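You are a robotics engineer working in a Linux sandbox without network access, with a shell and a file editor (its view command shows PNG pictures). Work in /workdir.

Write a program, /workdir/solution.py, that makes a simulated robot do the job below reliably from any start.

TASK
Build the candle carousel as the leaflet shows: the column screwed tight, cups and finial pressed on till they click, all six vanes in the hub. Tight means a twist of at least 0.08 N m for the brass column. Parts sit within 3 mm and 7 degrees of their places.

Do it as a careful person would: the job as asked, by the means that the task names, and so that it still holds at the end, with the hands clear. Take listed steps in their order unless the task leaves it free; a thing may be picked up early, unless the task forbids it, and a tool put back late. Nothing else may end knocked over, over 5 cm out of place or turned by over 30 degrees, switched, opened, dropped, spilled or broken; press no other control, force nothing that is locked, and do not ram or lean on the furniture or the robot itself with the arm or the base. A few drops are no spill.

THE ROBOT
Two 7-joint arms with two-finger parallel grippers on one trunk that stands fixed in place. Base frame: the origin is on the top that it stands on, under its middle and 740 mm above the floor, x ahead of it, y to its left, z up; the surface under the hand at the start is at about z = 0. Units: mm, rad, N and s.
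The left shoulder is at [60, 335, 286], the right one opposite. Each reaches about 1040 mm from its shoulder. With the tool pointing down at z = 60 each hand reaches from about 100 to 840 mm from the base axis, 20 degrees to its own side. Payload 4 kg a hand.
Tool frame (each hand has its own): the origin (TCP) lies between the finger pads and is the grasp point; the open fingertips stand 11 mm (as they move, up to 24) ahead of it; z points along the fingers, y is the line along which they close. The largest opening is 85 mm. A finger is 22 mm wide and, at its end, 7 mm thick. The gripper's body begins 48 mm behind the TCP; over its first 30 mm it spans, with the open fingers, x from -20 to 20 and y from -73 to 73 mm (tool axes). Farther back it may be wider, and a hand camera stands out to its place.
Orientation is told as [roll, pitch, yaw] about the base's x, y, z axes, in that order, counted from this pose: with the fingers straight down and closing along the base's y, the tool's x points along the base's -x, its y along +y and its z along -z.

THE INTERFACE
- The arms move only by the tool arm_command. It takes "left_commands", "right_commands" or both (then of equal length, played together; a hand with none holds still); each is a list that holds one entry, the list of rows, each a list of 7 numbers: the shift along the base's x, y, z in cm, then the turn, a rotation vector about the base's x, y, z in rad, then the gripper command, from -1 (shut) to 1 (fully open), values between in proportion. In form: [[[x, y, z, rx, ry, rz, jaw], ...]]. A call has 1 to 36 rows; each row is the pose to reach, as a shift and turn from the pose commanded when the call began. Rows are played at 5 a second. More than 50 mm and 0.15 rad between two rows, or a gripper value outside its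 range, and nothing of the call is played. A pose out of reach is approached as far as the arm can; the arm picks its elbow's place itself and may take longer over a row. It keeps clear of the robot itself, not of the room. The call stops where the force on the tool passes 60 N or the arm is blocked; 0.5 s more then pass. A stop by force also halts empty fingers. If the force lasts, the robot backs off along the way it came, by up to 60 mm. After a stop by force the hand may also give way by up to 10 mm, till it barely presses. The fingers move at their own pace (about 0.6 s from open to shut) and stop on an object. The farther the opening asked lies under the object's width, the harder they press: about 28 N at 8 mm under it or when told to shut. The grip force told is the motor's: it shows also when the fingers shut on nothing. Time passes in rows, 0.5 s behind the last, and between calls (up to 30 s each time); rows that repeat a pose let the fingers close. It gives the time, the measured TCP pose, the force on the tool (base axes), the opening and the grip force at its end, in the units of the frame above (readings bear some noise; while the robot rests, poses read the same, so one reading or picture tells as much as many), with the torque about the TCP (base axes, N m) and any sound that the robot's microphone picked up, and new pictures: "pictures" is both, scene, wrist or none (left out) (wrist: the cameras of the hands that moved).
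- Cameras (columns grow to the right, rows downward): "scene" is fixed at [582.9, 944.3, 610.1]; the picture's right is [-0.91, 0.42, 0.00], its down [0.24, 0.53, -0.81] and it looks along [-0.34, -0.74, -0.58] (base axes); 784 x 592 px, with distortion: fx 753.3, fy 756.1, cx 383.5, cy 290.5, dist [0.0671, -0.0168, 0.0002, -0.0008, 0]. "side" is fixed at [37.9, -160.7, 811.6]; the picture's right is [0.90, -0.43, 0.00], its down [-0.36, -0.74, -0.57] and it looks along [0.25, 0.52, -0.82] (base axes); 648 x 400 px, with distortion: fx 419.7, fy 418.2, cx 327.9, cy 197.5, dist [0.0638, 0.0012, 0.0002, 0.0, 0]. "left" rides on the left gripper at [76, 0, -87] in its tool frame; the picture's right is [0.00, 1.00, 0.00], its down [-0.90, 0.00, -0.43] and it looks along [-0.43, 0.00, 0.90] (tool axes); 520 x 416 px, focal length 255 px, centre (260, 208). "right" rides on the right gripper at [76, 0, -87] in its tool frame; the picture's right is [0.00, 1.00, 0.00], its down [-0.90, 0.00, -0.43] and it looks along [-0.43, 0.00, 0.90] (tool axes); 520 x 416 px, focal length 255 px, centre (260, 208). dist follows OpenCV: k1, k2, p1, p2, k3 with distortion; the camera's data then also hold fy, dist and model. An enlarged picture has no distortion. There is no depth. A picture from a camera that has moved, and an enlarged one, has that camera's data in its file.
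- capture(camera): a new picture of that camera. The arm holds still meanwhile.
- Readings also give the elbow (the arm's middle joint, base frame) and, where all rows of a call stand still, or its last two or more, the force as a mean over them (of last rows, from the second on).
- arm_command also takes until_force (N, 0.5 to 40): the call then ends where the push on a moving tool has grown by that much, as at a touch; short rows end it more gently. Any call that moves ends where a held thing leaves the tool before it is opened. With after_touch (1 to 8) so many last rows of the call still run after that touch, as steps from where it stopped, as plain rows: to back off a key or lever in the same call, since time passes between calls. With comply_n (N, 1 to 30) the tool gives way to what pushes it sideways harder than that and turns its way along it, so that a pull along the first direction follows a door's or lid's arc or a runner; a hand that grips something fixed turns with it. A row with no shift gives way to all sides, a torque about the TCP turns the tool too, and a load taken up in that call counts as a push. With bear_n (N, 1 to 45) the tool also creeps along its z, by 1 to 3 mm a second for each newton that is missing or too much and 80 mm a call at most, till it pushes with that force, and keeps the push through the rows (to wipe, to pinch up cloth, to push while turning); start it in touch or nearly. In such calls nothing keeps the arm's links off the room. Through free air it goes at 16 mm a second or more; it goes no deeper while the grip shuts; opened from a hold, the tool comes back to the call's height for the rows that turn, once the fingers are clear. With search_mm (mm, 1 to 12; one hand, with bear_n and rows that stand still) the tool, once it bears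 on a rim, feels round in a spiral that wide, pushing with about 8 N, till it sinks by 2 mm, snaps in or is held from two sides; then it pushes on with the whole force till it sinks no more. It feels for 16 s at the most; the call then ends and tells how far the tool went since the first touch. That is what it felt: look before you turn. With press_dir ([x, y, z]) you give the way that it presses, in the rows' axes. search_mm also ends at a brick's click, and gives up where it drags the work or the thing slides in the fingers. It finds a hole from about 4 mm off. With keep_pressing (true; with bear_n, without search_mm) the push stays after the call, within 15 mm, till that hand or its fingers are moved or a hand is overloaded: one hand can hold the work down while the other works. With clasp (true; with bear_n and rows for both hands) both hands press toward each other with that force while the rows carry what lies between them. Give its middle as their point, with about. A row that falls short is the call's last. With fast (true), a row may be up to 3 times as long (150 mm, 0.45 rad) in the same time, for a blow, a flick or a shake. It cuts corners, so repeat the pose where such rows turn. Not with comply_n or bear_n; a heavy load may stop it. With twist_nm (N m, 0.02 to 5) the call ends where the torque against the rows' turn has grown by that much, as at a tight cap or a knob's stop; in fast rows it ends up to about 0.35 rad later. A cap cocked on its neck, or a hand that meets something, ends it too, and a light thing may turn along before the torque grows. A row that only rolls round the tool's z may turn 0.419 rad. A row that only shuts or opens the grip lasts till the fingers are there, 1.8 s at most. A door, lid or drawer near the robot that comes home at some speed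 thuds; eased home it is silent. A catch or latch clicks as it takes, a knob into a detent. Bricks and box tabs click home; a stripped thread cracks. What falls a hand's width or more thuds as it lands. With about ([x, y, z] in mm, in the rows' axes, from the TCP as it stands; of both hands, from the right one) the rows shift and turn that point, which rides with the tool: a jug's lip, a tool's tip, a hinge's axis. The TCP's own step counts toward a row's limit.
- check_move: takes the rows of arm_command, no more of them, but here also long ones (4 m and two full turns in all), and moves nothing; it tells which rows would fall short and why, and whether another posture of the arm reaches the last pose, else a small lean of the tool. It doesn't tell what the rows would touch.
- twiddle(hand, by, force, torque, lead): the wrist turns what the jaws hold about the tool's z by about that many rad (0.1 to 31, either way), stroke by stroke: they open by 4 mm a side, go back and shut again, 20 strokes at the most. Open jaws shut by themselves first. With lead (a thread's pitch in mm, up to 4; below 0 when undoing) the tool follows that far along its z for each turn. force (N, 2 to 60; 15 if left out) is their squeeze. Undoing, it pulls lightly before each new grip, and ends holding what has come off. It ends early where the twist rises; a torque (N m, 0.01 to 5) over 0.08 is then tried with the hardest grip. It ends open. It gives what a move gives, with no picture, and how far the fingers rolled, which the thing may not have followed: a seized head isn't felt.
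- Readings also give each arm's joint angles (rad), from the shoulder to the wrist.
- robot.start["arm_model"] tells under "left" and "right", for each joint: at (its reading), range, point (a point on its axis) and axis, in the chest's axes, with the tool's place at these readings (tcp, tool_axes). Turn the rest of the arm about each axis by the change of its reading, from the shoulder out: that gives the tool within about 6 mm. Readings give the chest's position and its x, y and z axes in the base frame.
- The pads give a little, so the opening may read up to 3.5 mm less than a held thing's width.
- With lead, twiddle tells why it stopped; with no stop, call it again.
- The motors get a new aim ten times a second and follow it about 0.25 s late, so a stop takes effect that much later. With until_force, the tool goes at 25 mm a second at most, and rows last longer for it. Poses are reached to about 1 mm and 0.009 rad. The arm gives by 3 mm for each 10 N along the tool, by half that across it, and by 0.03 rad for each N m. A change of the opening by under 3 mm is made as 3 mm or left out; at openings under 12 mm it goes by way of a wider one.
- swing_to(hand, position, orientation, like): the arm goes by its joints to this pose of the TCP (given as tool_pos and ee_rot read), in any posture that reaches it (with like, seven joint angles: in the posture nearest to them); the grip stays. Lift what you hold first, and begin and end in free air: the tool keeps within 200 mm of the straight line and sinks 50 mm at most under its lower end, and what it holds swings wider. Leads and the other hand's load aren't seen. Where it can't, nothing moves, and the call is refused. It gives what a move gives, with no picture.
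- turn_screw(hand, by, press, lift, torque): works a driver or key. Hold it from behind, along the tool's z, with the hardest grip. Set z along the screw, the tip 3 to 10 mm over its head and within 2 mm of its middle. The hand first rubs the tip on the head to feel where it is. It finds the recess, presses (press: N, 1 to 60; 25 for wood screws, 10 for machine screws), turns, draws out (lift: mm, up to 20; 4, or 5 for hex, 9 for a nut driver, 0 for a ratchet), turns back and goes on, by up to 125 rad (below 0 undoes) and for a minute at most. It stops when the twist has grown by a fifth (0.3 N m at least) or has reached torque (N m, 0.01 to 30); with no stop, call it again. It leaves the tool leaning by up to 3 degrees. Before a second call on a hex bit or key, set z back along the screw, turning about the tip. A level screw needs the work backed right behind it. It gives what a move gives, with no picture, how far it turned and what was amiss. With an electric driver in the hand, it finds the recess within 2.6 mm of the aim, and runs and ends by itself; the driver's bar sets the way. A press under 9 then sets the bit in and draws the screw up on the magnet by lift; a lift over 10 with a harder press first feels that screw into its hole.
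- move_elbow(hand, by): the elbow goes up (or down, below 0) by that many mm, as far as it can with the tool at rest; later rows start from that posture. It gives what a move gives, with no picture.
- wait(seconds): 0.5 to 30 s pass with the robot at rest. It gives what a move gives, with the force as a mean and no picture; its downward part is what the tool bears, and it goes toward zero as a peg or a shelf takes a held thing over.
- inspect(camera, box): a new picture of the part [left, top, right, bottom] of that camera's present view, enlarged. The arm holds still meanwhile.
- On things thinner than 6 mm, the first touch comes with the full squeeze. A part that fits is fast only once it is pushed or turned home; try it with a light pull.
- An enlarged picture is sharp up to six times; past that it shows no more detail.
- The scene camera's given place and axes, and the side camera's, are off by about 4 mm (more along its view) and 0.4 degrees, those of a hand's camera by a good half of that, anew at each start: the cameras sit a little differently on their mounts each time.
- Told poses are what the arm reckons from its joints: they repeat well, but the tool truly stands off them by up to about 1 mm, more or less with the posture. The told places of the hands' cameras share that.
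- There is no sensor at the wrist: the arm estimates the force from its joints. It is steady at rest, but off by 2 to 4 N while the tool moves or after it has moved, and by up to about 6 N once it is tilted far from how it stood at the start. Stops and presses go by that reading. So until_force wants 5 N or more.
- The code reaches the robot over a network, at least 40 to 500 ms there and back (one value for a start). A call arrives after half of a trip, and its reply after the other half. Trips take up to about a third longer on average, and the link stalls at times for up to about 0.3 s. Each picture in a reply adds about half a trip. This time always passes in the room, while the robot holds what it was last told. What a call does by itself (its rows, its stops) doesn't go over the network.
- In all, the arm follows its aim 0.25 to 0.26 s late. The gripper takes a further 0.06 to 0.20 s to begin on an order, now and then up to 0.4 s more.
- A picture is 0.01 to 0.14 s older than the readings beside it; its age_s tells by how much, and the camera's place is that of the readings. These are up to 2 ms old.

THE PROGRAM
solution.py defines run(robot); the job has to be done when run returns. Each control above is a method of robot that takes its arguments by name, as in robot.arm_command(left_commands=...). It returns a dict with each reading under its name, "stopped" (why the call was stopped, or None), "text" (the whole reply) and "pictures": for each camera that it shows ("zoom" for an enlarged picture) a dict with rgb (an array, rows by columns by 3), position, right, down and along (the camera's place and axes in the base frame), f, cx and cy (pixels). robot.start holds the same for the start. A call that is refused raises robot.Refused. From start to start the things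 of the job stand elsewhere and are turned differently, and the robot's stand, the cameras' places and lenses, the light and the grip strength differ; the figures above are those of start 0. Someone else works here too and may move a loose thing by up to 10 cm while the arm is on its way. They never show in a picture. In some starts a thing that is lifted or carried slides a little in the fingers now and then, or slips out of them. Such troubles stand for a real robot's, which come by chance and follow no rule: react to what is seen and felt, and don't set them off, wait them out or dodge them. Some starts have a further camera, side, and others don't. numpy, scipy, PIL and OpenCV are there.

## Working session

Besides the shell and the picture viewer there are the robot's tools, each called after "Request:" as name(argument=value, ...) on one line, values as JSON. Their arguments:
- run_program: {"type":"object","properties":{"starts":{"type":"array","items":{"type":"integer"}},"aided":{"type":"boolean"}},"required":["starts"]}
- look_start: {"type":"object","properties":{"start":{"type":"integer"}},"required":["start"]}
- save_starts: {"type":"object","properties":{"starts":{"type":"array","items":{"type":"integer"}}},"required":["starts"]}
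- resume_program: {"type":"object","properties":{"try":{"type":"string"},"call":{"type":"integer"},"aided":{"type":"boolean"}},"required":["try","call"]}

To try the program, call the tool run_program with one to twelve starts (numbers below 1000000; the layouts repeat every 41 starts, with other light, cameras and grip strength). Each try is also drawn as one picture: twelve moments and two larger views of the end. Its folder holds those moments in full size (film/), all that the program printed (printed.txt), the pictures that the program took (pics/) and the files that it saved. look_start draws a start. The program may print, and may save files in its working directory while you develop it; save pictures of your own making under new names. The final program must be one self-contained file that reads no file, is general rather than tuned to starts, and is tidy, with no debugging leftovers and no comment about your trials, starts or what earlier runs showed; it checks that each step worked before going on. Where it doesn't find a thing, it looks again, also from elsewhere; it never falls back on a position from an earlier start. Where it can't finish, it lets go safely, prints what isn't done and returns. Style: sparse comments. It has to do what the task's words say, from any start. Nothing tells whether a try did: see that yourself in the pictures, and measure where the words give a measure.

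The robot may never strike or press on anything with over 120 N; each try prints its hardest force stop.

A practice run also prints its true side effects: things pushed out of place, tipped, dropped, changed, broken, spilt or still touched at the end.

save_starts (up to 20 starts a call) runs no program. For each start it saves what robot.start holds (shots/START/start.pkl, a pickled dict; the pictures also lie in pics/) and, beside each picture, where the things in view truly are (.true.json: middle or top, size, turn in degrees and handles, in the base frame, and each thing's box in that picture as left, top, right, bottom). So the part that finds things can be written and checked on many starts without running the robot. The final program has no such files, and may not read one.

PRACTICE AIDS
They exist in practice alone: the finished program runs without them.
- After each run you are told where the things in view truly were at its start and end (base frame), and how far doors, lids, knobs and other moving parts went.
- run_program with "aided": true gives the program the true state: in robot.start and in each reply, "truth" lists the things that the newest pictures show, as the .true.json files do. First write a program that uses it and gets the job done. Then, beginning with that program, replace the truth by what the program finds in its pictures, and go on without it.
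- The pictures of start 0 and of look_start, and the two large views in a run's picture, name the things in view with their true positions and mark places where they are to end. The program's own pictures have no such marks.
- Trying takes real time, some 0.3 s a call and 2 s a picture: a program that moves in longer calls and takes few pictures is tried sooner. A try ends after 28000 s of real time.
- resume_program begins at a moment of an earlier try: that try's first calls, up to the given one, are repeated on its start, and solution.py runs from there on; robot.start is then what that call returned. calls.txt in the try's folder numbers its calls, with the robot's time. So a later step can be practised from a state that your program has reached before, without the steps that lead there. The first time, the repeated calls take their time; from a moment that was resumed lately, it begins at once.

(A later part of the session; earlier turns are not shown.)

```bash
cd /workdir; sed -n 1,380p src/e_job.py
```

```text
# ---------------------------------------------------------------- taking parts up and setting them down

# where the pads meet a part, how far ahead of the TCP that is, the part's width there, and across what on a vane
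Grip = namedtuple('Grip', 'contact depth width across', defaults=[None])
GRIPS = {COLUMN: Grip((0, 0, 98), 12, 14), CUP: Grip((0, 0, 23.6), 10, 28), CANDLE: Grip((0, 0, 40), 11, 13),
         HUB: Grip((0, 0, 13), 12, 56), FINIAL: Grip((0, 0, 9), 18, 20), VANE: Grip((7.5, 0, 25), 18.7, 4)}
BY_COLUMN = Grip((0, 0, 118), 12, 14)

FALLEN_GRIPS = {COLUMN: [Grip((0, 0, z), 12, 14) for z in (50, 35, 70, 90)],
                CUP: [GRIPS[CUP], Grip((0, 0, 7), 18, 22)], CANDLE: [Grip((0, 0, z), 12, 13) for z in (30, 45, 10)],
                HUB: [GRIPS[HUB]], FINIAL: [Grip((0, 0, 10), 18, 20)],
                VANE: [Grip((0, 0, 3.5), 17.5, 11, (1, 0, 0)), Grip((35, 0, 24.5), 14, 15, (0, 0, 1)),
                       Grip((35, 0, 24.5), 19, 15, (0, 0, 1)), Grip((62, 0, 25.2), 19, 2, (0, -.5, .866)),
                       Grip((17, 0, 24.5), 18, 15, (0, 0, 1)), Grip((12, 0, 24.5), 19, 4, (0, 1, 0))]}
# from how far off upright a part still tips onto its foot
TIPPING = {BASE: 3 * DEG, COLUMN: 3 * DEG, CUP: 15 * DEG, CANDLE: 3 * DEG, HUB: 55 * DEG, FINIAL: 15 * DEG}

OPEN_TABLE = (90, 160, 0)  # from the base toward where the loose parts stood

Plan = namedtuple('Plan', 'score arm grasp choice goal')
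Take = namedtuple('Take', 'arm grip tool load lean room')
SPINS = np.arange(36) * 10 * DEG
LEANS = np.array([0, -10, 10, -20, 20, -30, 30]) * DEG


def grasp(grip, spin, lean):
    """The tool's pose in the frame of the part."""
    return tool_pose(grip.contact, spin, lean) @ shift(z=-grip.depth)


def closings(grip, part):
    """The yaws and slopes of the lines along which the fingers may close on a fallen part."""
    if grip.across is None:
        return [(bearing(part.pose[:3, 2]) + spin, 0) for spin in SPINS[::3 if abs(part.pose[2, 2]) > .98 else 18]]
    lines = [(bearing(line) - np.pi / 2, np.arcsin(line[2])) for line in np.outer((1, -1), part.pose[:3, :3] @ grip.across)]
    return [(yaw, 0) for yaw, slope in lines if abs(slope) < .35] + [line for line in lines if .1 < abs(line[1]) < .8]


def low_grasp(grip, part, yaw, slope, lean):
    """The tool's pose at a lying part, with the pads' low corners just above what it lies on."""
    contact, tip = apply(part.pose, grip.contact), pad_tip(grip.width)
    height = (contact[2] - part.bottom() - 1.2 - abs(np.sin(slope)) * (grip.width / 2 + 13)) / np.cos(slope)
    sin, cos = abs(np.sin(lean)) + 1e-6, np.cos(lean)
    deep = min(tip - grip.depth, height / (sin + cos))
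    aside = max(0, 11 - (height - deep * cos) / sin)
    if deep > .5:
        hold = tool_pose((0, 0, 0), 0, lean) @ shift(np.sign(lean) * aside, 0, deep - tip)
        return shift(*contact) @ turn(z=yaw) @ turn(x=slope) @ hold


def lowered(load, opening, yaw, lean):
    """The tool's pose at which its load or its fingers come down on the table, the load over the origin."""
    tool = tool_pose((0, 0, 0), yaw, lean)
    part = Thing(load.shape, tool @ load.pose)
    return shift(*-part.middle[:2], -min(part.bottom(), Thing(hand(round(opening)), tool).bottom() - 1.5)) @ tool


def second_grasps(vane, opening):
    """The usual grasps that a hand which holds the vane leaves free, with their leans and the gaps."""
    giving = Thing(hand(round(opening + 9)), np.eye(4))
    for spin, lean in product((0, np.pi), LEANS[:5]):
        relative = grasp(GRIPS[VANE], spin, lean)
        gap = min(giving.gap(Thing(hand(18), vane.pose @ relative @ shift(z=-back)).skin()) for back in (0, 20))
        if gap > 1.5:
            yield relative, lean, gap


def effort(take):
    """What speaks against that way to take up a fallen part."""
    rank = FALLEN_GRIPS[take.load.shape].index(take.grip)
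    return rank + 3 * slant(take.tool) ** 2 + take.arm.strain(take.tool) - min(take.room, 5)


def righting_lean(load):
    """The lean of the hand at which its load stands upright."""
    return np.arctan2(load.pose[0, 2], -load.pose[2, 2])


def put_leans(load):
    """The leans of the hand that stand its load up and that lay it flat; None for one that is too much."""
    need = righting_lean(load)
    stand = np.sign(need) * min(abs(need), max(45 * DEG, abs(need) - TIPPING[load.shape]))
    flat = wrap(need + np.pi / 2, np.pi)
    return [lean if abs(lean) < 56 * DEG else None for lean in (stand, flat)]


def alike(shape):
    """The turns about its axis that leave a part as it is."""
    return np.arange(0, 2 * np.pi - .01, shape.period or SPINS[1])


def nearest_alike(shape, seat, pose):
    spin = bearing((inv(seat) @ pose)[:3, 0])
    return seat @ turn(z=spin - (wrap(spin, shape.period) if shape.period else 0))


class Handler(Bench):
    def plans(self, part, grip, goals, hosts=()):
        """Arms, grasps of the part and its poses at a goal; little lean and much room come first."""
        here, there = self.room(but=part.family()), self.room(but=[*hosts, *part.family()])
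        spins = (18, 0) if part.shape is VANE else range(36)
        twists = [0] if part is self.base else np.round(alike(part.shape) / SPINS[1]).astype(int)
        usual, pool = self.right if part.shape is VANE else self.left, []
        for lean, arm in product(LEANS, self.arms):
            tools = {s: part.pose @ grasp(grip, SPINS[s], lean) for s in spins}
            takes = {s: arm.mark(tool, grip.width + 16, here) for s, tool in tools.items() if slant(tool) < 45 * DEG}
            for choice, goal in enumerate(goals):
                put = lru_cache(None)(lambda s: arm.mark(goal @ grasp(grip, SPINS[s], lean), grip.width + 8, there))
                pairs = [(sorted([takes[s], put((s + k) % 36)]), s, k) for s in takes if takes[s] > 0 for k in twists]
                pairs = [(low + .1 * high, s, k) for (low, high), s, k in pairs if low > 0]
                if pairs:
                    room, spin, twist = max(pairs)
                    score = room - 8 * abs(lean) - .5 * choice - 3 * (arm is not usual)
                    pool.append(Plan(score, arm, grasp(grip, SPINS[spin], lean), choice, goal @ turn(z=SPINS[twist])))
            pool.sort(key=lambda plan: plan.score)
            while arm is self.arms[-1] and pool and (pool[-1].score > 1 or lean == LEANS[-1]):
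                yield pool.pop()

    def plan(self, part, grip, goals, hosts=()):
        """The best plan whose two ends the arm can get to, or None."""
        tried = {}

        def open_way(arm, pose, tool):
            key = arm, tool.tobytes()
            if key not in tried and len(tried) < 14:
                tried[key] = self.gets_to(arm, Thing(part.shape, pose), tool, grip.width + 8)
            return tried.get(key)

        return next((plan for plan in self.plans(part, grip, goals, hosts)
                     if all(open_way(plan.arm, pose, pose @ plan.grasp) for pose in (part.pose, plan.goal))), None)

    def gets_to(self, arm, part, tool, opening):
        return self.route(arm, backed(tool, part), opening, [tool]) is not None

    def reach_for(self, arm, part, relative, opening):
        """Brings the open fingers round the part."""
        self.travel(arm, backed(part.pose @ relative, part), opening)
        before = part.pose
        self.check(arm, part)
        self.close_in(arm, part, nearest_alike(part.shape, part.pose, before) @ relative)

    def close_in(self, arm, part, tool):
        arm.settle(backed(tool, part))
        if arm.feel(tool, 10):
            arm.move(backed(tool, part))
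            raise Mishap(f'something is in the way to the {part.shape.name}', part.middle)
        arm.settle(tool)

    def seize(self, arm, part, width):
        opening = arm.asked
        arm.grip(0)
        if not (1 if part.shape is VANE else width - 4.5) < arm.opening < width + 3:
            arm.grip(opening)
            arm.move(backed(arm.pose, part))
            raise Mishap(f'the fingers did not get the {part.shape.name}', part.middle)
        arm.hold(part)

    def pick(self, arm, part, relative, grip, slack=16):
        self.reach_for(arm, part, relative, grip.width + slack)
        if Thing(fingers(round(grip.width)), arm.pose).bottom() < 2.5:
            arm.feel(shift(z=-3.5) @ arm.pose, 5, .7)
            arm.move(shift(z=.8 + pad_tip(grip.width) - pad_tip(arm.opening)) @ arm.pose)
        self.loose.remove(part)
        self.seize(arm, part, grip.width)
        arm.move(shift(z=4 if part is self.base else 20) @ arm.pose, step=10)

    def let_go(self, arm):
        """Opens the fingers and draws them back from what they held."""
        part = arm.held()[0]
        arm.grip(min(arm.opening + 9, 85))
        arm.move(backed(arm.pose, part), step=15)
        return part

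    def set_down(self, arm, tool, height):
        self.travel(arm, shift(z=height) @ tool)
        arm.feel(shift(z=-.3) @ tool, 8, 1.5)
        return self.let_go(arm)

    def takes(self, part):
        """The ways to take up a fallen part."""
        clearance, skin = self.room(but=[part]), part.skin()
        for grip, lean in product(FALLEN_GRIPS[part.shape], np.arange(-45, 53, 7.5) * DEG):
            for yaw, slope in closings(grip, part):
                tool = low_grasp(grip, part, yaw, slope, lean)
                if tool is None or slant(tool) > 54 * DEG:
                    continue
                load = Thing(part.shape, inv(tool) @ part.pose)
                if grip.width < 5:
                    # Shutting the fingers turns a broad face flat against them.
                    pivot, normal = apply(load.pose, grip.contact), load.pose[:3, :3] @ grip.across
                    square = between(normal, np.array([0, np.sign(normal[1]), 0]))
                    load.pose = shift(*pivot) @ turn(*square) @ shift(*-pivot) @ load.pose
                if (Thing(hand(round(grip.width + 12)), tool).gap(skin) < 0
                        or hand(round(grip.width + 3)).gap(load.skin()).min() < 0):
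                    continue
                for arm in self.arms:
                    room = arm.mark(tool, grip.width + 12, clearance)
                    if room > -1:
                        yield Take(arm, grip, tool, load, lean, room)

    def take_up(self, part, take):
        self.pick(take.arm, part, inv(part.pose) @ take.tool, take.grip, 12)
        take.arm.load = take.load

    def free_spot(self, arm, load, opening, lean, near, wanted=lambda part: True):
        """A pose of the hand, at that lean, that sets its load on a clear stretch of the table; or None."""
        clearance, tried = self.room(), 0
        spots = np.array(list(product(range(0, 700, 35), repeat=2)))
        spots = spots[(spots @ self.ground[:, :2].T + self.ground[:, 2]).max(1) < 0]
        for spot, yaw in product(sorted(spots, key=lambda spot: norm(spot - near[:2])), SPINS[::3]):
            tool = shift(*spot) @ lowered(load, opening, yaw, lean)
            part = Thing(load.shape, tool @ load.pose)
            if arm.reaches(tool, 130 * DEG) and clearance(part) > 20 and arm.mark(tool, opening + 9, clearance) > 9:
                tried += 1
                if tried % 5 == 1 and wanted(part) and self.gets_to(arm, part, tool, opening + 9):
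                    return tool
                if tried > 150:
                    break

    def put_aside(self, arm):
        leans = [] if arm.load.shape is VANE else [lean for lean in put_leans(arm.load) if lean is not None]
        for lean in *leans, 0:
            tool = self.free_spot(arm, arm.load, arm.opening, lean, self.base.middle + OPEN_TABLE)
            if tool is not None:
                self.hint = self.set_down(arm, tool, 15).middle
                return
        raise Mishap(f'there is no free spot for the {arm.load.shape.name}')

    def relay(self, part, goals, hosts):
        """Stands a round part up, else lays it flat, else only moves it, to where a hand can go on with it."""
        def handy(put):
            if tilt(put.pose) > TIPPING[part.shape] + 8 * DEG:
                stages = 1 if abs(put.pose[2, 2]) < .35 else 2
                return any(lean is not None for take in self.takes(put) for lean in put_leans(take.load)[:stages])
            put = Thing(part.shape, shift(*put.pose[:2, 3]))
            return any(plan.score > -2 for plan in self.plans(put, GRIPS[part.shape], goals, hosts))

        options, barred, patience = [], [], 12
        for take in self.takes(part):
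            for stage, lean in enumerate([*put_leans(take.load), take.lean]):
                if lean is not None:
                    topple = abs(righting_lean(take.load) - lean) * (stage == 0)
                    drop = Thing(part.shape, lowered(take.load, take.grip.width, 0, lean) @ take.load.pose).bottom()
                    cost = 100 * stage + 6 * topple + .6 * drop + 3 * lean ** 2 + effort(take)
                    options.append((cost, take, lean))
        for _, take, lean in sorted(options, key=lambda option: option[0]):
            if any(take is other for other in barred) or not patience:
                continue
            if not self.gets_to(take.arm, part, take.tool, take.grip.width + 12):
                barred.append(take)
                continue
            patience -= 1
            spot = self.free_spot(take.arm, take.load, take.grip.width, lean, part.middle, handy)
            if spot is not None:
                self.take_up(part, take)
                self.hint = self.set_down(take.arm, spot, 15).middle
                return True

    def pushes(self, part):
        """Arms, and poses between which their shut fingertips push the part toward free room."""
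        clearance, skin = self.room(but=[part]), part.skin()
        homeward, options = unit(self.base.middle + OPEN_TABLE - part.middle), []
        for way in ring(1, 0, 16):
            rooms = [min(thing.gap(skin + far * way) for thing in self.things([part])) for far in (0, 10, 25, 45, 60)]
            if min(rooms) > min(rooms[0], 2) - 1.5:
                across, merit = np.cross(UP, way), np.mean(rooms[2:]) + 4 * way @ homeward
                aside = max(0, abs((skin - part.middle) @ across).max() - 16)
                options += [(merit - abs(side) / 6 + self.chance.uniform(0, 8), way, part.middle + side * across)
                            for side in {0, -aside, aside}]
        for _, way, aim in sorted(options, key=lambda option: -option[0]):
            for level, lean, spin in product((1.5, 21.5), (0, -22, 22, -45, 45), SPINS[::9]):
                tool = tool_pose(aim, bearing(way) + spin, lean * DEG)
                tool = shift(z=level - Thing(hand(0), tool).bottom()) @ tool
                line = [shift(*-back * way) @ tool for back in range(90, -10, -3)]
                gaps = np.array([Thing(hand(0), pose).gap(skin) for pose in line])
                for arm in self.arms if gaps[0] > 3 and gaps.min() < -3 else ():
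                    stroke = [shift(*far * way) @ line[np.argmax(gaps <= 3) - 1] for far in (0, 20, 40, 60)]
                    if all(arm.mark(pose, 0, clearance, 0) > -.5 for pose in stroke):
                        yield arm, stroke[0], stroke[-1]

    def shove(self, part):
        for arm, first, last in islice(self.pushes(part), 20):
            if self.route(arm, shift(z=45) @ first, 0, [first, last]):
                self.travel(arm, shift(z=45) @ first, 0)
                if not arm.feel(first, 7, 3):
                    arm.feel(last, 9, 3)
                arm.move(shift(z=45) @ arm.pose, step=10)
                self.loose.remove(part)
                self.hint = part.middle + (last - first)[:3, 3]
                return True

    # ------------------------------------------------------------ from hand to hand

    def rescue(self, vane):
        """Takes up a fallen vane, if it can be so that the other hand gets at its stem; tells with which arm."""
        def cost(take):
            handy = any(second_grasps(take.load, take.grip.width))
            return 20 * (not handy) + 6 * abs(np.arccos(-take.load.pose[2, 2]) - 1.6) + effort(take)

        for take in sorted(self.takes(vane), key=cost)[:40]:
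            if self.gets_to(take.arm, vane, take.tool, take.grip.width + 12):
                self.take_up(vane, take)
                return take.arm

    def meetings(self, giver, goals, hosts):
        """Poses for the hand with the vane, each with the other hand's grasp and the goal that it then reaches."""
        taker, options = self.other(giver), []
        clearance, there = self.room(), self.room(but=hosts)
        for relative, lean, gap in second_grasps(giver.load, giver.opening):
            second = giver.load.pose @ relative
            choices = [k for k, goal in enumerate(goals) if taker.mark(goal @ relative, 12, there) > 0]
            if not choices:
                continue
            level = turn(*between(unit(UP + second[:3, 2]), -UP))
            for x, y, z, yaw in product((250, 320, 390), (80, 160, 240), (220, 290, 360), SPINS[::2]):
                tool = shift(x, y, z) @ turn(z=yaw) @ level
                if giver.reaches(tool) and taker.reaches(tool @ second):
                    cost = giver.strain(tool) + taker.strain(tool @ second) + z / 200 + abs(lean) - min(gap, 6) / 3
                    options.append((cost, tool, relative, choices[0]))
        for _, tool, relative, choice in sorted(options, key=lambda option: option[0]):
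            vane = giver.held(tool)[0]
            if (clearance(vane) > 15 and giver.mark(tool, 24, clearance, 60) > 9
                    and taker.mark(vane.pose @ relative, 20, clearance, 60) > 9):
                yield tool, relative, choice

    def meet(self, giver, goals, hosts):
        """Brings the hands together; tells the other hand's grasp and the goal chosen."""
        taker = self.other(giver)
        for _ in range(2):
            for tool, relative, choice in islice(self.meetings(giver, goals, hosts), 0, 60, 4):
                if self.route(giver, tool, giver.opening):
                    self.travel(giver, tool)
                    vane = giver.held()[0]
                    if self.gets_to(taker, vane, vane.pose @ relative, 18):
                        self.travel(taker, backed(vane.pose @ relative, vane), 18)
                        return relative, choice
            self.park(giver)
        raise Mishap('the hands could not meet')

    def measure_between(self, giver, taker):
        """Finds with both cameras how the vane lies in the giving hand."""
        held, pads = giver.held()[0], giver.pose @ shift(z=19)
        own, facing = [arm.look(held.corners(), 20) for arm in (giver, taker)]
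        own.cover.pop()
        facing.cover += own.cover
        fits = []
        for x, z, a, b in self.chance.normal(0, np.linspace(0, (5, 4, .12, .3), 80)):
            vane = Thing(VANE, pads @ shift(x, 0, z) @ turn(a, b) @ inv(pads) @ held.pose)
            vane = refine([own], vane, (), (2, 2, 2, .1, .1, .1), reaches=(3, 2, 1.4, 1, .7))
            seen = measure(facing, vane, (), (6, 6, 0, 0, 0, 0), (2, 2, 1, .03, .03, .03), facing.axes)
            fits.append((*seen, agreement(own, vane)))
        pose, *agree = max(fits, key=lambda fit: fit[1] + fit[2])
        if min(agree) < .38:
            raise Mishap('the vane lies askew in the fingers')
        giver.load.pose = inv(giver.pose) @ pose

    def hand_over(self, giver, goals, hosts):
        """Passes the vane to the other hand, which takes it as the hub needs it; tells the goal chosen."""
        taker = self.other(giver)
        giver.staying = True
        try:
            for _ in range(3):
                self.park(taker)
                relative, choice = self.meet(giver, goals, hosts)
                self.measure_between(giver, taker)
                vane = giver.held()[0]
                free = any(np.allclose(relative, other) for other, _, _ in second_grasps(giver.load, giver.opening))
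                if free and norm(taker.wrist(backed(vane.pose @ relative, vane)) - taker.wrist(taker.pose)) < 45:
                    self.close_in(taker, vane, vane.pose @ relative)
                    self.seize(taker, vane, 5)
                    self.let_go(giver)
                    return choice
        finally:
            giver.staying = False
        raise Mishap('the hands could not pass the vane on')


# ---------------------------------------------------------------- the job
```

```bash
cd /workdir; sed -n 381,724p src/e_job.py
```

```text
# what takes a part, where, how deep, and where the part waits while the camera lines it up
Fit = namedtuple('Fit', 'host seats entry lookout')
LEAFLET = {COLUMN: Fit(BASE, [shift(z=24)], 6, (0, 0, 25)),
           CUP: Fit(BASE, [socket @ shift(z=1) for socket in SOCKETS], 4, (0, 0, 45)),
           CANDLE: Fit(CUP, [shift(z=8)], 16, (0, 0, 35)),
           HUB: Fit(COLUMN, [shift(z=119.5)], 21.5, (28, 0, 14)),
           FINIAL: Fit(HUB, [shift(z=28)], 7, (0, 0, 30)),
           VANE: Fit(HUB, SLOTS, 17, (0, 32, 25))}

TURNING_HAND = Shape('hand', None, [lathe((25, 24), (42, -20), (72, -60)), lathe((100, -80), (100, -175), (55, -330))])


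class Job(Handler):
    def __init__(self, robot):
        super().__init__(robot)
        self.robot, self.fast, self.target = robot, [], None

    def build(self):
        failures = 0
        for _ in range(70):
            try:
                if not self.advance():
                    break
                failures = 0
            except (Mishap, self.robot.Refused) as trouble:
                print(trouble)
                near = getattr(trouble, 'near', None)
                self.hint = self.hint if near is None else near
                failures += 3 if 'not in sight' in str(trouble) else 1
                if failures > 7:
                    break
        self.withdraw()
        undone = list(self.left_to_do())
        print('not done: ' + ', '.join(undone) if undone else 'the carousel is built')

    def advance(self):
        """Takes the leaflet's next step; False when there is none."""
        if self.ground is None:
            self.survey()
        for arm in self.arms:
            if arm.load and (not self.target or arm.misses > 2):
                self.target = None
                self.put_aside(arm)
        if self.hint is not None:
            self.search([BASE], chain(self.views_of(self.hint), self.rounds(*self.arms)))
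            if self.base in self.loose and any(part.shape is VANE for part in self.base.family()):
                self.look_over()
            self.search(COUNTS, chain(self.views_of(self.hint), self.rounds(*self.arms)))
            self.hint = None
        if self.base not in self.loose:
            raise Mishap('the base is not in sight', self.base.middle)
        for shape in LEAFLET:
            if self.slack(shape):
                (self.tighten if shape is COLUMN else self.press)(self.slack(shape)[0])
                return True
            if self.free_seats(shape):
                self.install(shape)
                return True
        self.look_over()
        return self.hint is not None

    def withdraw(self):
        for arm in self.arms:
            try:
                if arm.load:
                    self.put_aside(arm)
                self.park(arm)
            except (Mishap, self.robot.Refused) as trouble:
                print(trouble)

    def free_seats(self, shape):
        fit = LEAFLET[shape]
        return [(host, seat) for host in self.base.family() if host.shape is fit.host for seat in fit.seats
                if all(norm((host.pose @ seat - part.pose)[:3, 3]) > 9 for part in host.fitted)]

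    def slack(self, shape):
        return [part for part in self.base.family()
                if part.shape is shape and shape in (COLUMN, CUP, FINIAL) and part not in self.fast]

    def left_to_do(self):
        for shape in LEAFLET:
            short = COUNTS[shape] - sum(part.shape is shape for part in self.base.family())
            if short:
                yield f'{short} x {shape.name} not fitted'
            if self.slack(shape):
                yield f'{shape.name} not made fast'

    def adopt(self, thing, eye):
        axis = [(0, 0, 24.5), (30, 0, 24.5)] if thing.shape is VANE else [(0, 0, 0), (0, 0, 25)]
        for host, seat in self.free_seats(thing.shape):
            goal = nearest_alike(thing.shape, host.pose @ seat, thing.pose)
            if abs(apply(goal, axis) - apply(thing.pose, axis)).max() < 3:
                host.fitted.append(Thing(thing.shape, goal))
                return
        super().adopt(thing, eye)

    def look_over(self):
        """Finds how the hub has turned, and whether the parts that only stand in their seats are still there."""
        for arm, pose in islice(self.views_of(self.base.middle), 1):
            self.travel(arm, pose, 85)
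            picture = arm.look(apply(self.base.pose, lathe((80, 0), (100, 180))))
            self.check(arm, self.base, picture)
            hub, wood = next(part for part in self.base.family() if part.shape is HUB), picture.colour('wood')

            def matches(angle):
                change = hub.pose @ turn(z=angle) @ inv(hub.pose)
                vanes = [Thing(VANE, change @ part.pose) for part in hub.fitted if part.shape is VANE]
                return wood[picture.silhouette(vanes) > 0].mean() - .03 * abs(angle)

            hub.move_to(hub.pose @ turn(z=max(np.arange(-180, 180, 2) * DEG, key=matches)))
            for part in [part for part in self.base.family() if part.shape in RACKED]:
                others = self.screens(part)
                if picture.shows(part.skin(), others).mean() > .4 and fill(picture, part, others) < .15:
                    self.hint = self.unseat(part)

    def unseat(self, part):
        next(host for host in self.base.family() if part in host.fitted).fitted.remove(part)
        return part.middle

    # ------------------------------------------------------------ fitting

    def install(self, shape):
        arm = next((arm for arm in self.arms if arm.load), None) or self.fetch(shape)
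        if arm:
            host, seat = self.target
            arm.misses += 1
            self.insert(arm, host, seat)
            part = self.let_go(arm)
            host.fitted.append(part)
            self.verify(arm, part, host.pose @ seat)

    def fetch(self, shape):
        """Takes up a loose part of that kind and chooses its seat; None if the part first had to be turned."""
        self.target = None
        if shape in (CUP, CANDLE, HUB) and self.margin(self.base.pose) < 0:
            self.shift_base()
        seats = self.free_seats(shape)
        host, seat = seats[0]
        parts = sorted((part for part in self.loose if part.shape is shape), key=lambda part: apart(part.pose, host.pose))
        if not parts:
            raise Mishap(f'a {shape.name} is not in sight', self.base.middle)
        if shape is VANE:
            # The hemmed-in vanes go first, while they have the choice of slots; the hub is kept in balance.
            parts.sort(key=lambda part: min(apart(part.pose, post.pose) for post in self.fixtures))
            weight = sum(part.middle - host.middle for part in host.fitted)
            seats.sort(key=lambda pair: np.round((host.pose @ pair[1])[:2, 0] @ weight[:2] / 20))
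        elif shape is HUB:
            away = bearing(host.pose[:3, 3] - self.right.shoulder)
            seats = [(host, seat @ turn(z=away + 30 * DEG - bearing(host.pose[:3, 0])))]
        else:
            seats = seats[:1]
        goals = [host.pose @ seat for host, seat in seats]
        for part in parts:
            plan = self.plan(part, GRIPS[shape], goals, [host])
            if plan:
                self.pick(plan.arm, part, plan.grasp, GRIPS[shape])
                self.target = seats[plan.choice]
                return plan.arm
        for part in sorted(parts, key=lambda part: -tilt(part.pose)):
            if shape is VANE and (giver := self.rescue(part)):
                self.target = seats[self.hand_over(giver, goals, [host])]
                return self.other(giver)
            if shape is not VANE and self.relay(part, goals, [host]):
                return None
        if not any(map(self.shove, parts)):
            raise Mishap(f'no hand can take the {shape.name}')

    def lookout(self, arm, host, seat):
        """A pose near the seat from which the camera sees both it and the held part."""
        shape, clearance = arm.load.shape, self.room(but=[host])
        fit, options = LEAFLET[shape], []
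        for twist, side in product(alike(shape), (1, -1) if fit.lookout[1] else (1,)):
            tool = host.pose @ seat @ turn(z=twist) @ inv(arm.load.pose)
            offset = apply(turn(z=lean_and_yaw(tool)[1]), np.multiply(fit.lookout, (1, side, 1))) + fit.entry * UP
            pose = shift(*offset) @ tool
            room = min(arm.mark(p, arm.opening + 9, clearance, 0, 0) for p in (tool, pose))
            awkward = .5 * abs(arm.roll(pose) - arm.roll(arm.pose)) + 2 * (not arm.reaches(shift(z=30) @ pose))
            options.append((room - awkward * (room > 3), pose))
        score, pose = max(options, key=lambda option: option[0])
        if score < -1.5:
            raise Mishap(f'the hand has no room at the {host.shape.name}')
        return pose

    def insert(self, arm, host, seat):
        shape = arm.load.shape
        entry = LEAFLET[shape].entry
        self.travel(arm, self.lookout(arm, host, seat))
        self.check(arm, self.base)
        picture = arm.look(np.vstack([arm.held()[0].corners(), apply(host.pose @ seat, ring(15, entry))]), 12)
        self.measure_load(arm, picture)
        if host is not self.base:
            self.check(arm, host, picture)
        goal = nearest_alike(shape, host.pose @ seat, arm.held()[0].pose)
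        tool, over = (goal @ shift(z=height) @ inv(arm.load.pose) for height in (-.3, entry + 3))
        high = shift(z=max(8, arm.pose[2, 3] - over[2, 3])) @ over
        arm.move(high, step=15)
        if not arm.feel(over, 10):
            around = apply(turn(z=lean_and_yaw(tool)[1]), ring(1.6, 0, 6)[[0, 3, 1, 4, 2, 5]])
            for offset in [(0, 0, 0), *around][:7 if arm.misses > 1 else 1]:
                arm.settle(shift(*offset) @ over)
                if self.sink(arm, shift(*offset) @ tool, entry):
                    return
                arm.move(shift(*offset) @ over, step=10)
        arm.move(high, step=10)
        raise Mishap(f'the {shape.name} did not go in')

    def sink(self, arm, tool, entry):
        """Lowers the held part into its seat, and wiggles it if it sticks on the way."""
        arm.feel(tool, 8, 1.5)
        short = arm.pose[2, 3] - tool[2, 3]
        if 2 < short < entry * .6:
            spiral = np.tile(ring(1, 0, 6), (4, 1)) - np.linspace(0, short * UP, 24)
            arm.play([shift(*point) @ arm.pose for point in spiral] + [tool], until_force=7)
            return arm.pose[2, 3] - tool[2, 3] < 3.5
        return short < min(2.5, entry / 2)

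    def measure_load(self, arm, picture):
        """Finds how the part lies in the fingers, where it may have slid."""
        part, axes = arm.held()[0], arm.pose[:3, :3]
        picture.cover.pop()
        fits = [(*measure(picture, part, (), (1, 1, 0, 0, 0, 0), (.5, .5, .5, .01, .01, .02), axes), 0)]
        for x, z, odds in (1, 0, .07), (0, 1, .07), (1, 1, .14):
            spread, sigma = (11 * x, 0, 14 * z, 0, .35, 0), (.5 + 2.5 * x, .5, .5 + 2.5 * z, .01, .2, .02)
            fits.append((*measure(picture, part, (), spread, sigma, axes), odds))
        pose, agrees, _ = max(fits, key=lambda fit: fit[1] - fit[2])
        if agrees < .36:
            raise Mishap(f'the {part.shape.name} lies askew in the fingers')
        arm.load.pose = inv(arm.pose) @ pose
        picture.cover += arm.held()

    def verify(self, arm, part, seat):
        picture = arm.look(part.corners())
        sag = 1.5 if part.shape is VANE else .3
        seen = self.confirm(picture, part, .4, spread=(2, 2, 0, 0, 0, 0), sigma=(1, 1, sag, .03, .03, .03))
        if not seen or norm((seat - part.pose)[:3, 3]) > 3.5:
            raise Mishap(f'the {part.shape.name} is not in its seat', self.unseat(part))
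        if part.shape is not VANE:
            part.move_to(nearest_alike(part.shape, seat, part.pose))

    # ------------------------------------------------------------ making fast

    def stance(self, part, grip, arms, leans, opening):
        """An arm and its pose, relative to the part, to work on a fitted part."""
        clearance = self.room(but=[part, self.base])
        for lean, arm in product(leans, sorted(arms, key=self.parked)):
            tools = [part.pose @ grasp(grip, spin, lean) for spin in SPINS]
            marks = np.array([arm.mark(tool, opening, clearance, 30) for tool in tools])
            turning = np.array([abs(arm.roll(tool) - arm.roll(arm.pose)) for tool in tools])
            if marks.max() > 0:
                return arm, grasp(grip, SPINS[np.argmax(marks - turning * (marks > 3) / 2)], lean)
        raise Mishap(f'no hand can get at the {part.shape.name}')

    def press(self, part):
        opening = 14 if part.shape is CUP else 0
        on_top = Grip((0, 0, part.shape.high[2]), pad_tip(opening), 0)
        arm, relative = self.stance(part, on_top, self.arms, LEANS[:5], opening)
        self.travel(arm, shift(z=14) @ part.pose @ relative, opening)
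        over = shift(z=2) @ part.pose @ relative
        arm.settle(over)
        arm.sounds = ''
        for force in (19, 25, 31, 37):
            arm.play([arm.pose] * 6, bear_n=force, press_dir=[0, 0, -1])
            if 'snap' in arm.sounds or 'click' in arm.sounds:
                self.fast.append(part)
                part.move_to(part.pose @ shift(z=-1))
                break
        arm.move(shift(z=20) @ over)
        if part not in self.fast:
            raise Mishap(f'the {part.shape.name} did not click', self.unseat(part))

    def tighten(self, column):
        arm, relative = self.stance(column, GRIPS[COLUMN], [self.left], [0], 30)
        self.steady_base()
        try:
            self.reach_for(arm, column, relative, 30)
            for _ in range(4):
                reply = arm.note(self.robot.twiddle(hand=arm.side, by=31, lead=1, torque=.13))
                if reply['stopped']:
                    break
            if 'twist' in (reply['stopped'] or ''):
                column.move_to(self.base.pose @ shift(z=20))
                self.fast.append(column)
            arm.grip(30)
            arm.move(shift(z=70) @ arm.pose)
        finally:
            self.right.staying = False
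            self.right.move(shift(z=25) @ self.right.pose, step=8)
            self.right.move(self.right.pose @ shift(z=-60), step=20)
        for arm in self.arms:
            self.park(arm)
        if column not in self.fast:
            raise Mishap('the column is not tight')

    def steady_base(self):
        """The right hand bears on the base, leaning out from where the left one will turn."""
        arm, centre = self.right, self.base.pose[:3, 3]
        clearance = self.room(but=[self.base], extra=[Thing(TURNING_HAND, tool_pose(centre + 130 * UP, 0))])
        options = []
        for aside, lean, roll in product(range(-40, 41, 5), (32, 40, 46), (-35, 0, 35)):
            spot = centre + apply(turn(z=bearing(centre - arm.shoulder) + aside * DEG), (-62, 0, 24))
            tool = grasp(Grip(spot, pad_tip(0), 0), bearing(spot - arm.shoulder), -lean * DEG) @ turn(z=roll * DEG)
            if all(norm(spot - (self.base.pose @ socket)[:3, 3]) > 28 for socket in SOCKETS):
                room = arm.mark(tool, 0, clearance, 70)
                options.append((room - (abs(aside) + lean + abs(roll) / 2) / 50 * (room > 3), tool))
        score, tool = max(options, key=lambda option: option[0])
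        if score < 0:
            raise Mishap('the right hand has no room at the base')
        self.travel(arm, tool @ shift(z=-70), 0)
        arm.move(shift(z=5) @ tool, step=20)
        arm.feel(shift(z=-4) @ tool, 6, 1)
        arm.play([arm.pose] * 8, bear_n=15, keep_pressing=True, press_dir=[0, 0, -1])
        arm.staying = True

    # ------------------------------------------------------------ the base's place

    def margin(self, pose):
        """By how much the left hand reaches all sockets and the right one all slots."""
        reach = [self.left.slack(apply(pose @ socket, (0, 0, 34))) for socket in SOCKETS]
        return min(*reach, self.right.slack(apply(pose, (0, 0, 225))) - 26)

    def shift_base(self):
        base, clearance = self.base, self.room(self.base.family())
        places = [shift(x, y) @ turn(z=bearing(base.pose[:3, 0]) + spin * DEG)
                  for x, y, spin in product(range(280, 440, 8), range(200, 330, 8), range(-60, 60, 10))]

        def merit(pose):
            reach = self.margin(pose)
            room = clearance(Thing(BASE, pose)) - 5 if reach > -30 else 0
            return min(reach, room, 8) - apart(pose, base.pose) / 100

        goal = max(places, key=merit)
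        if merit(goal) < self.margin(base.pose) + 4:
            return
        plan = self.plan(base, BY_COLUMN, [goal])
        if plan:
            self.pick(plan.arm, base, plan.grasp, BY_COLUMN)
            base.move_to(on_table(self.set_down(plan.arm, plan.goal @ inv(plan.arm.load.pose), 4).pose))
            self.loose.append(base)
            self.check(plan.arm, base)


def run(robot):
    Job(robot).build()
```

```bash
cd /workdir; cat src/b_sight.py
```

```text
# ---------------------------------------------------------------- pictures

# hue, its spread, and the saturation from which a pixel counts in full
COLOURS = {'green': (148, 40, .12), 'red': (3, 20, .45), 'gold': (47, 16, .5), 'wood': (36, 14, .26)}


def camera_pose(data):
    axes = np.array([data['right'], data['down'], data['along']], float).T
    return frame(data['position'], Rotation.from_matrix(axes).as_matrix())


class Picture:
    def __init__(self, data, pose=None):
        self.rgb = np.asarray(data['rgb'], np.float32)
        pose = camera_pose(data) if pose is None else pose
        self.eye, self.axes = pose[:3, 3], pose[:3, :3]
        self.focal = np.array([data['f'], data.get('fy', data['f'])], float)
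        self.centre = np.array([data['cx'], data['cy']], float) - .5
        self.extent = np.array(self.rgb.shape[1::-1])
        if np.any(data.get('dist', 0)):
            K = frame(axes=np.diag([*self.focal, 1]))[:3, :3]
            K[:2, 2] = self.centre
            self.rgb = cv2.undistort(self.rgb, K, np.asarray(data['dist'], float))
        self.cover = []

    def project(self, points):
        local = (np.asarray(points, float) - self.eye) @ self.axes
        return self.centre + self.focal * local[..., :2] / np.maximum(local[..., 2:], 1)

    def rays(self, pixels):
        flat = (np.asarray(pixels, float) - self.centre) / self.focal
        return np.concatenate([flat, np.ones_like(flat[..., :1])], -1) @ self.axes.T

    def at_height(self, pixels, z):
        rays = self.rays(pixels)
        return self.eye + rays * (z - self.eye[2]) / np.minimum(rays[..., 2:], -1e-3)

    def scale(self, point):
        """Pixels to the millimetre at that point."""
        return self.focal[0] / max((point - self.eye) @ self.axes[:, 2], 1)

    def reach(self, thing, mm):
        """How many pixels an edge may be off; more on a large thing."""
        return max(1.5, round(mm * max(1, thing.shape.size / 55) * self.scale(thing.middle), 1))

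    def shows(self, points, others=(), margin=3):
        pixels = self.project(points)
        seen = ((pixels > margin) & (pixels < self.extent - 1 - margin)).all(1)
        for thing in [*self.cover, *others]:
            seen[seen] = ~thing.hides(points[seen], self.eye)
        return seen

    @cached_property
    def edgels(self):
        """Edge points to a fraction of a pixel, in a tree over place and direction."""
        smooth = cv2.GaussianBlur(self.rgb, (0, 0), 1.3)
        gx, gy = (cv2.Sobel(smooth, cv2.CV_32F, *order, scale=1 / 8) for order in ((1, 0), (0, 1)))
        xx, xy, yy = (gx * gx).sum(2), (gx * gy).sum(2), (gy * gy).sum(2)
        angle = np.arctan2(2 * xy, xx - yy) / 2
        strength = np.sqrt((xx + yy + np.hypot(2 * xy, xx - yy)) / 2)
        strength /= np.sqrt(cv2.GaussianBlur(self.rgb.mean(2), (0, 0), 12) + 15)
        level = strength * 200 / max(np.percentile(strength, 35), 1e-2)
        dx, dy = (np.clip(level * part(angle), -3e4, 3e4).astype(np.int16) for part in (np.cos, np.sin))
        rows, cols = np.nonzero(cv2.Canny(dx, dy, 440, 760, L2gradient=True))
        a = angle[rows, cols]
        normals, places = np.c_[np.cos(a), np.sin(a)], np.c_[cols, rows].astype(float)
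        back, here, ahead = (map_coordinates(strength, (places + k * normals).T[::-1], order=1) for k in (-1, 0, 1))
        places += normals * np.clip((back - ahead) / np.minimum(2 * (back - 2 * here + ahead), -1e-9), -1, 1)[:, None]
        return places, np.c_[np.cos(2 * a), np.sin(2 * a)]

    @lru_cache(8)
    def tree(self, reach):
        places, senses = self.edgels
        return cKDTree(np.c_[places / reach, senses * 1.4])

    def match(self, pixels, normals, reach):
        """How well edges of the right direction lie within reach (0 to 1), and which."""
        senses = np.stack([normals[..., 0] ** 2 - normals[..., 1] ** 2, 2 * normals.prod(-1)], -1)
        senses = np.broadcast_to(senses, pixels.shape)
        miss, index = self.tree(reach).query(np.concatenate([pixels / reach, senses * 1.4], -1),
                                             distance_upper_bound=1)
        return 1 - np.minimum(miss, 1) ** 2, index

    @cached_property
    def tones(self):
        """Hue in degrees and saturation, against the grey of the table."""
        logs = np.log(cv2.GaussianBlur(self.rgb, (0, 0), .7) + 8)
        red, blue = logs[..., 0] - logs[..., 1], logs[..., 2] - logs[..., 1]
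        chroma = red - blue / 2 - .866j * blue
        grey = np.append(chroma[abs(chroma) < .14], 0)
        chroma -= np.median(grey.real) + 1j * np.median(grey.imag)
        return np.angle(chroma, deg=True), abs(chroma)

    @lru_cache(8)
    def colour(self, name):
        hue, saturation = self.tones
        middle, width, faint = COLOURS[name]
        near = np.clip((width - abs(wrap(hue - middle, 360))) / (.35 * width), 0, 1)
        return (near * np.clip(2 * saturation / faint - 1, 0, 1)).astype(np.float32)

    def silhouette(self, things, corner=(0, 0), size=None):
        mask = np.zeros(self.extent[::-1] if size is None else (size, size), np.uint8)
        for thing in things:
            for _, rim in self.outlines(thing):
                cv2.fillConvexPoly(mask, np.round((rim - corner) * 8).astype(np.int32), 1, shift=3)
        return mask

    def outlines(self, thing):
        for piece in thing.shape.pieces:
            pixels = self.project(apply(thing.pose, piece)).astype(np.float32)
            order = cv2.convexHull(pixels, returnPoints=False)[:, 0]
            yield piece[order], pixels[order]

    def edges(self, thing, others=(), step=4):
        """Points on the thing's visible edges, in its own frame, and their normals in the picture."""
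        segments = np.concatenate([thing.shape.lines] + [loop(rim) for rim, _ in self.outlines(thing)])
        spans = np.diff(self.project(apply(thing.pose, segments)), axis=1)[:, 0]
        lengths = norm(spans, axis=1) + 1e-9
        points, k = along(segments, lengths, max(min(step, lengths.sum() / 150), lengths.sum() / 900))
        seen = self.shows(apply(thing.pose, points), [thing, *others])
        return points[seen], unit(spans[k][seen])[:, ::-1] * [1, -1]


def nudge(thing, change, axes=np.eye(3)):
    """The thing shifted along the axes and turned about its middle."""
    about = frame(thing.middle, axes)
    return Thing(thing.shape, about @ shift(*change[:3]) @ turn(*change[3:]) @ inv(about) @ thing.pose)


def agreement(picture, thing, others=()):
    """The share of the thing's edges that the picture bears out."""
    points, normals = picture.edges(thing, others)
    fit, _ = picture.match(picture.project(apply(thing.pose, points)), normals, picture.reach(thing, .6))
    return fit.sum() / (len(points) + 10)


def sweep(picture, thing, others, spread, axes):
    """The best pose on a grid of shifts and turns."""
    step = max(max(spread[:3]) / 8, .5)
    steps = [step] * 3 + [2 * step / thing.shape.size] * 3
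    ranges = [np.arange(-int(s / d), int(s / d) + 1) * d for s, d in zip(spread, steps)]
    grid, best = box(*ranges[:3]), (-1, None)
    reach = max(2, round(1.2 * step * picture.scale(thing.middle)))
    for rotation in box(*ranges[3:]):
        turned = nudge(thing, [0, 0, 0, *rotation], axes)
        points, normals = picture.edges(turned, others, 8)
        keep = slice(None, None, len(points) // 150 + 1)
        pixels = picture.project(apply(turned.pose, points[keep]) + (grid @ axes.T)[:, None])
        score = picture.match(pixels, normals[keep], reach)[0].sum(1) / (len(points[keep]) + 10)
        score *= 1 - .1 * norm(grid, axis=1) / (max(spread[:3]) + 1) - .2 * norm(rotation)
        if score.max() > best[0]:
            best = score.max(), nudge(turned, [*grid[score.argmax()], 0, 0, 0], axes)
    return best[1]


def refine(pictures, thing, others, sigma, axes=np.eye(3), reaches=(1.6, 1.1, .8, .6, .6)):
    """The thing moved so that its edges lie best on those of the pictures."""
    change, sigma = np.zeros(6), np.maximum(sigma, 1e-5)
    steps = np.diag([.1] * 3 + [.002] * 3)
    for reach in reaches:
        rows, sides = [np.diag(1 / sigma)], [-change / sigma]
        now, *nudged = [nudge(thing, change + step, axes) for step in (0, *steps)]
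        for picture in pictures:
            points, normals = picture.edges(now, others)
            pixels = picture.project(apply(now.pose, points))
            fit, index = picture.match(pixels, normals, max(2, picture.reach(thing, reach)))
            points, normals, pixels, index, fit = (v[fit > 0] for v in (points, normals, pixels, index, fit))
            slopes = [((picture.project(apply(t.pose, points)) - pixels) * normals).sum(1) for t in nudged]
            weight = fit / (.6 * picture.scale(thing.middle)) * np.sqrt(60 / max(len(fit), 60))
            rows.append(np.array(slopes).T / steps.sum(1) * weight[:, None])
            sides.append(((picture.edgels[0][index] - pixels) * normals).sum(1) * weight)
        change += np.linalg.lstsq(np.vstack(rows), np.concatenate(sides), rcond=None)[0]
    return nudge(thing, change, axes)


def measure(picture, thing, others=(), spread=(5, 5, 0, 0, 0, .12), sigma=(5, 5, 0, 0, 0, .2), axes=np.eye(3)):
    """The thing's pose fitted to the picture, and how well it agrees.

    The search goes as far as spread in each shift and turn; sigma tells how freely they then give.
    """
    shape, level = thing.shape, np.array([1, 1, 1, 1, 1, 0])
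    round_on = thing.shape.period < np.pi and abs(thing.pose[:3, 2] @ axes[:, 2]) > .99
    found = sweep(picture, thing, others, spread * level if round_on else spread, axes)
    if round_on and shape.period and spread[5] > 1:
        found = refine([picture], found, others, sigma * level, axes, (1.6, 1))
        turns = np.arange(-shape.period / 2, shape.period / 2, 2 * DEG)
        found = max((Thing(shape, found.pose @ turn(z=a)) for a in turns), key=lambda t: agreement(picture, t, others))
    found = refine([picture], found, others, sigma * level if round_on and not shape.period else sigma, axes)
    return found.pose, agreement(picture, found, others)


def fill(picture, thing, others=()):
    """The share of the thing's visible area that has its colour."""
    in_front = [other for other in others if other.hides(thing.skin(), picture.eye).any()]
    area = picture.silhouette([thing]) > picture.silhouette(picture.cover + in_front)
    return (picture.colour(thing.shape.colour)[area].sum() + 5) / (area.sum() + 10)


def sightings(picture, shape, rest, period, hidden):
    """Places where the picture has the silhouette of that shape in that resting pose, with scores."""
    colour = picture.colour(shape.colour) * (1 - hidden)
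    height = apply(rest, shape.middle)[2]
    centred = shift(*-apply(rest, shape.middle)[:2]) @ rest
    cell = int(np.clip(shape.size * picture.focal[0] / picture.eye[2] / 2, 8, 40))
    coarse = cv2.blur(colour, (cell, cell))[cell // 2::cell, cell // 2::cell]
    found = []
    for seed in np.argwhere(coarse > .15)[:, ::-1] * cell + cell // 2:
        ground = picture.at_height(seed, height)
        if not in_workspace(ground):
            continue
        half = int(shape.size * picture.scale(ground) * 1.4) + 5
        size, span = 2 * half + 1, 2 * (half + cell // 2 + 1) + 1
        patch = cv2.getRectSubPix(colour + .25 * hidden, (span, span), tuple(map(float, seed)))
        best = (0,)
        for yaw in np.arange(0, period, 10 * DEG) if period else [0]:
            pose = shift(*ground[:2]) @ turn(z=yaw) @ centred
            inside = picture.silhouette([Thing(shape, pose)], seed - half, size).astype(np.float32)
            border = cv2.dilate(inside, np.ones((7, 7))) - inside
            scores = cv2.matchTemplate(patch, inside / (inside.sum() + 1) - border / (border.sum() + 1), cv2.TM_CCORR)
            _, score, _, place = cv2.minMaxLoc(scores)
            if score > best[0]:
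                moved = picture.at_height(seed + place - (span - size) / 2, height) - ground
                best = (score, Thing(shape, shift(*moved) @ pose))
        if best[0] > .4:
            found.append(best)
    distinct = []
    for score, thing in sorted(found, key=lambda f: -f[0]):
        if all(norm(thing.middle - other.middle) > min(12, shape.size) for _, other in distinct):
            distinct.append((score, thing))
    return distinct


def evidence(picture, shape, known):
    """How much each pixel speaks for or against a part of that kind besides the known things."""
    kin = ('gold', 'wood') if shape.colour in ('gold', 'wood') else (shape.colour,)
    alike = picture.silhouette(picture.cover + [t for t in known if t.shape.colour in (None, *kin)])
    rim = 2 * int(picture.focal[0] / 160) + 1
    cost = .35 - .25 * picture.silhouette(known)
    return np.float32((picture.colour(shape.colour) * (.65 + cost) - cost) * (1 - cv2.dilate(alike, np.ones((rim, rim)))))


def patches(picture, shape, known):
    """The middles of the patches that might be such a part, in pixels."""
    mask = cv2.morphologyEx(np.uint8(evidence(picture, shape, known) > .1), cv2.MORPH_CLOSE, np.ones((3, 3)))
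    _, _, stats, middles = cv2.connectedComponentsWithStats(mask)
    found = []
    for (_, _, width, height, area), middle in zip(stats[1:], middles[1:]):
        ground = picture.at_height(middle, 10)
        scale = picture.scale(ground)
        if in_workspace(ground) and area > 7 * shape.size * scale ** 2 and max(width, height) < 4.5 * shape.size * scale:
            found.append(middle)
    return found


def triangulate(first, pixels_a, second, pixels_b):
    """Where the rays through the pixels of two pictures meet, and by how much they miss each other."""
    a, b = unit(first.rays(pixels_a)), unit(second.rays(pixels_b))
    across, step = np.cross(a, b), second.eye - first.eye
    depth = (np.cross(step, b) * across).sum(1) / ((across ** 2).sum(1) + 1e-9)
    return first.eye + a * depth[:, None], abs(unit(across) @ step)


def free_fit(pictures, shape, middle, known):
    """The pose of a part that lies anyhow round that point, from several pictures, and how well it agrees."""
    weights = [evidence(picture, shape, known) / picture.scale(middle) ** 2 for picture in pictures]
    others = [t for t in known if norm(t.middle - middle) < 200]

    def covers(thing):
        return sum(w[picture.silhouette([thing]) > 0].sum() for picture, w in zip(pictures, weights))

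    def climb(thing):
        best = covers(thing)
        for step in (6, 6, 4, 4, 2.5, 1.5, 1):
            for change in np.diag([step] * 3 + [1.5 * step / shape.size] * 3):
                for trial in (nudge(thing, change), nudge(thing, -change)):
                    if trial.bottom() > min(-3, thing.bottom()) and (score := covers(trial)) > best:
                        best, thing = score, trial
        return thing

    def best_starts(attitudes, count):
        starts = [Thing(shape, shift(*middle) @ turn(z=yaw * DEG) @ attitude @ shift(*-shape.skin().mean(0)))
                  for yaw, attitude in product(range(0, 360, 15), attitudes)]
        distinct, axes = [], slice(0 if shape is VANE else 2, 3)
        for thing in sorted(starts, key=covers, reverse=True):
            if len(distinct) < count and all(norm(thing.pose[:3, axes] - t.pose[:3, axes]) > .6 for t in distinct):
                distinct.append(nudge(thing, [0, 0, max(0, -thing.bottom()), 0, 0, 0]))
        return distinct

    if shape is VANE:
        starts = best_starts([turn(y=p * DEG) @ turn(x=r * DEG) for p in (-30, 0, 30) for r in range(0, 360, 30)], 14)
        starts += best_starts([turn(*between(down, -UP)) for down in VANE_RESTS] + [np.eye(4)], 6)
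    else:
        starts = best_starts([turn(y=pitch * DEG) for pitch in range(0, 181, 30)], 16)
    climbed = [climb(thing) for thing in starts]
    most = max(1, *map(covers, climbed))

    def polish(pose, reaches=(3, 3, 2, 2, 1.4, 1, .7, .6)):
        thing = refine(pictures, Thing(shape, pose), others, (3, 3, 3, .3, .3, .3), reaches=reaches)
        agrees = np.mean([agreement(picture, thing, others) for picture in pictures])
        return agrees + .3 * covers(thing) / most + min(0, thing.bottom() + 2.5) / 30, agrees, thing

    # A part that is turned over looks much the same, so the best fits are tried that way too.
    pivot = shift(36, 0, 24.5) if shape is VANE else shift(*shape.middle)
    flips = [turn(x=k * np.pi / 2) for k in (range(4) if shape is VANE else (0, 2))] + [turn(y=np.pi), turn(z=np.pi)]
    fits = sorted((polish(thing.pose) for thing in climbed), key=lambda fit: -fit[0])
    fits += [polish(fit[2].pose @ pivot @ flip @ inv(pivot)) for fit in fits[:4] for flip in flips]
    ray = unit(middle - np.mean([picture.eye for picture in pictures], 0))
    for _ in range(2):
        best = max(fits, key=lambda fit: fit[0])
        steps = np.r_[2.5 * best[2].pose[:3, :3].T, [4 * ray, 8 * ray]]
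        fits = [best] + [polish(shift(*step) @ best[2].pose, (1.6, 1.4, 1, .7, .6)) for step in (*steps, *-steps)]
    _, agrees, thing = max(fits, key=lambda fit: fit[0])
    return thing, agrees


def find_leaflet(pictures):
    """The leaning leaflet, as a sheet that is brighter than what is round it; None if there is no such."""
    greys = [np.where(p.silhouette(p.cover), np.nan, np.log(p.rgb.mean(2) + 8)) for p in pictures]

    def best(places, yaws, band):
        rims = [apply(SHEET_FACE, [(0, -y, 200), (0, -y, z), (0, 0, z), (0, y, z), (0, y, 200)])
                for y, z in ((210 - band, band), (210 + band, -band))]
        rims = np.array([np.linspace(rim[:-1], rim[1:], 12).reshape(-1, 3) for rim in rims])
        scores = np.zeros((len(yaws), len(places)))
        for (k, yaw), (picture, grey) in product(enumerate(yaws), zip(pictures, greys)):
            pixels = picture.project(apply(turn(z=yaw), rims) + places[:, None, None])
            inside, outside = map_coordinates(grey, pixels.T[::-1], order=0, cval=np.nan).transpose(1, 0, 2)
            scores[k] += np.nansum(np.clip(inside - outside, -.2, .2), 0)
        k, i = np.unravel_index(scores.argmax(), scores.shape)
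        return places[i], yaws[k]

    facing = bearing(-pictures[0].axes[:, 2])
    place, yaw = best(box(*[range(*ends, 14) for ends in WORKSPACE.T], [0]), facing + np.arange(-60, 61, 4) * DEG, 16)
    place, yaw = best(place + box(range(-21, 22, 3), range(-21, 22, 3), [0]), yaw + np.arange(-6, 7) * DEG, 4)
    sheet = refine(pictures, Thing(SHEET, shift(*place) @ turn(z=yaw)), (), (3, 3, 0, 0, 0, .02), reaches=(1, .8, .6))
    if sorted(agreement(picture, sheet) for picture in pictures)[-2] > .25:
        return Thing(EASEL, sheet.pose)
```

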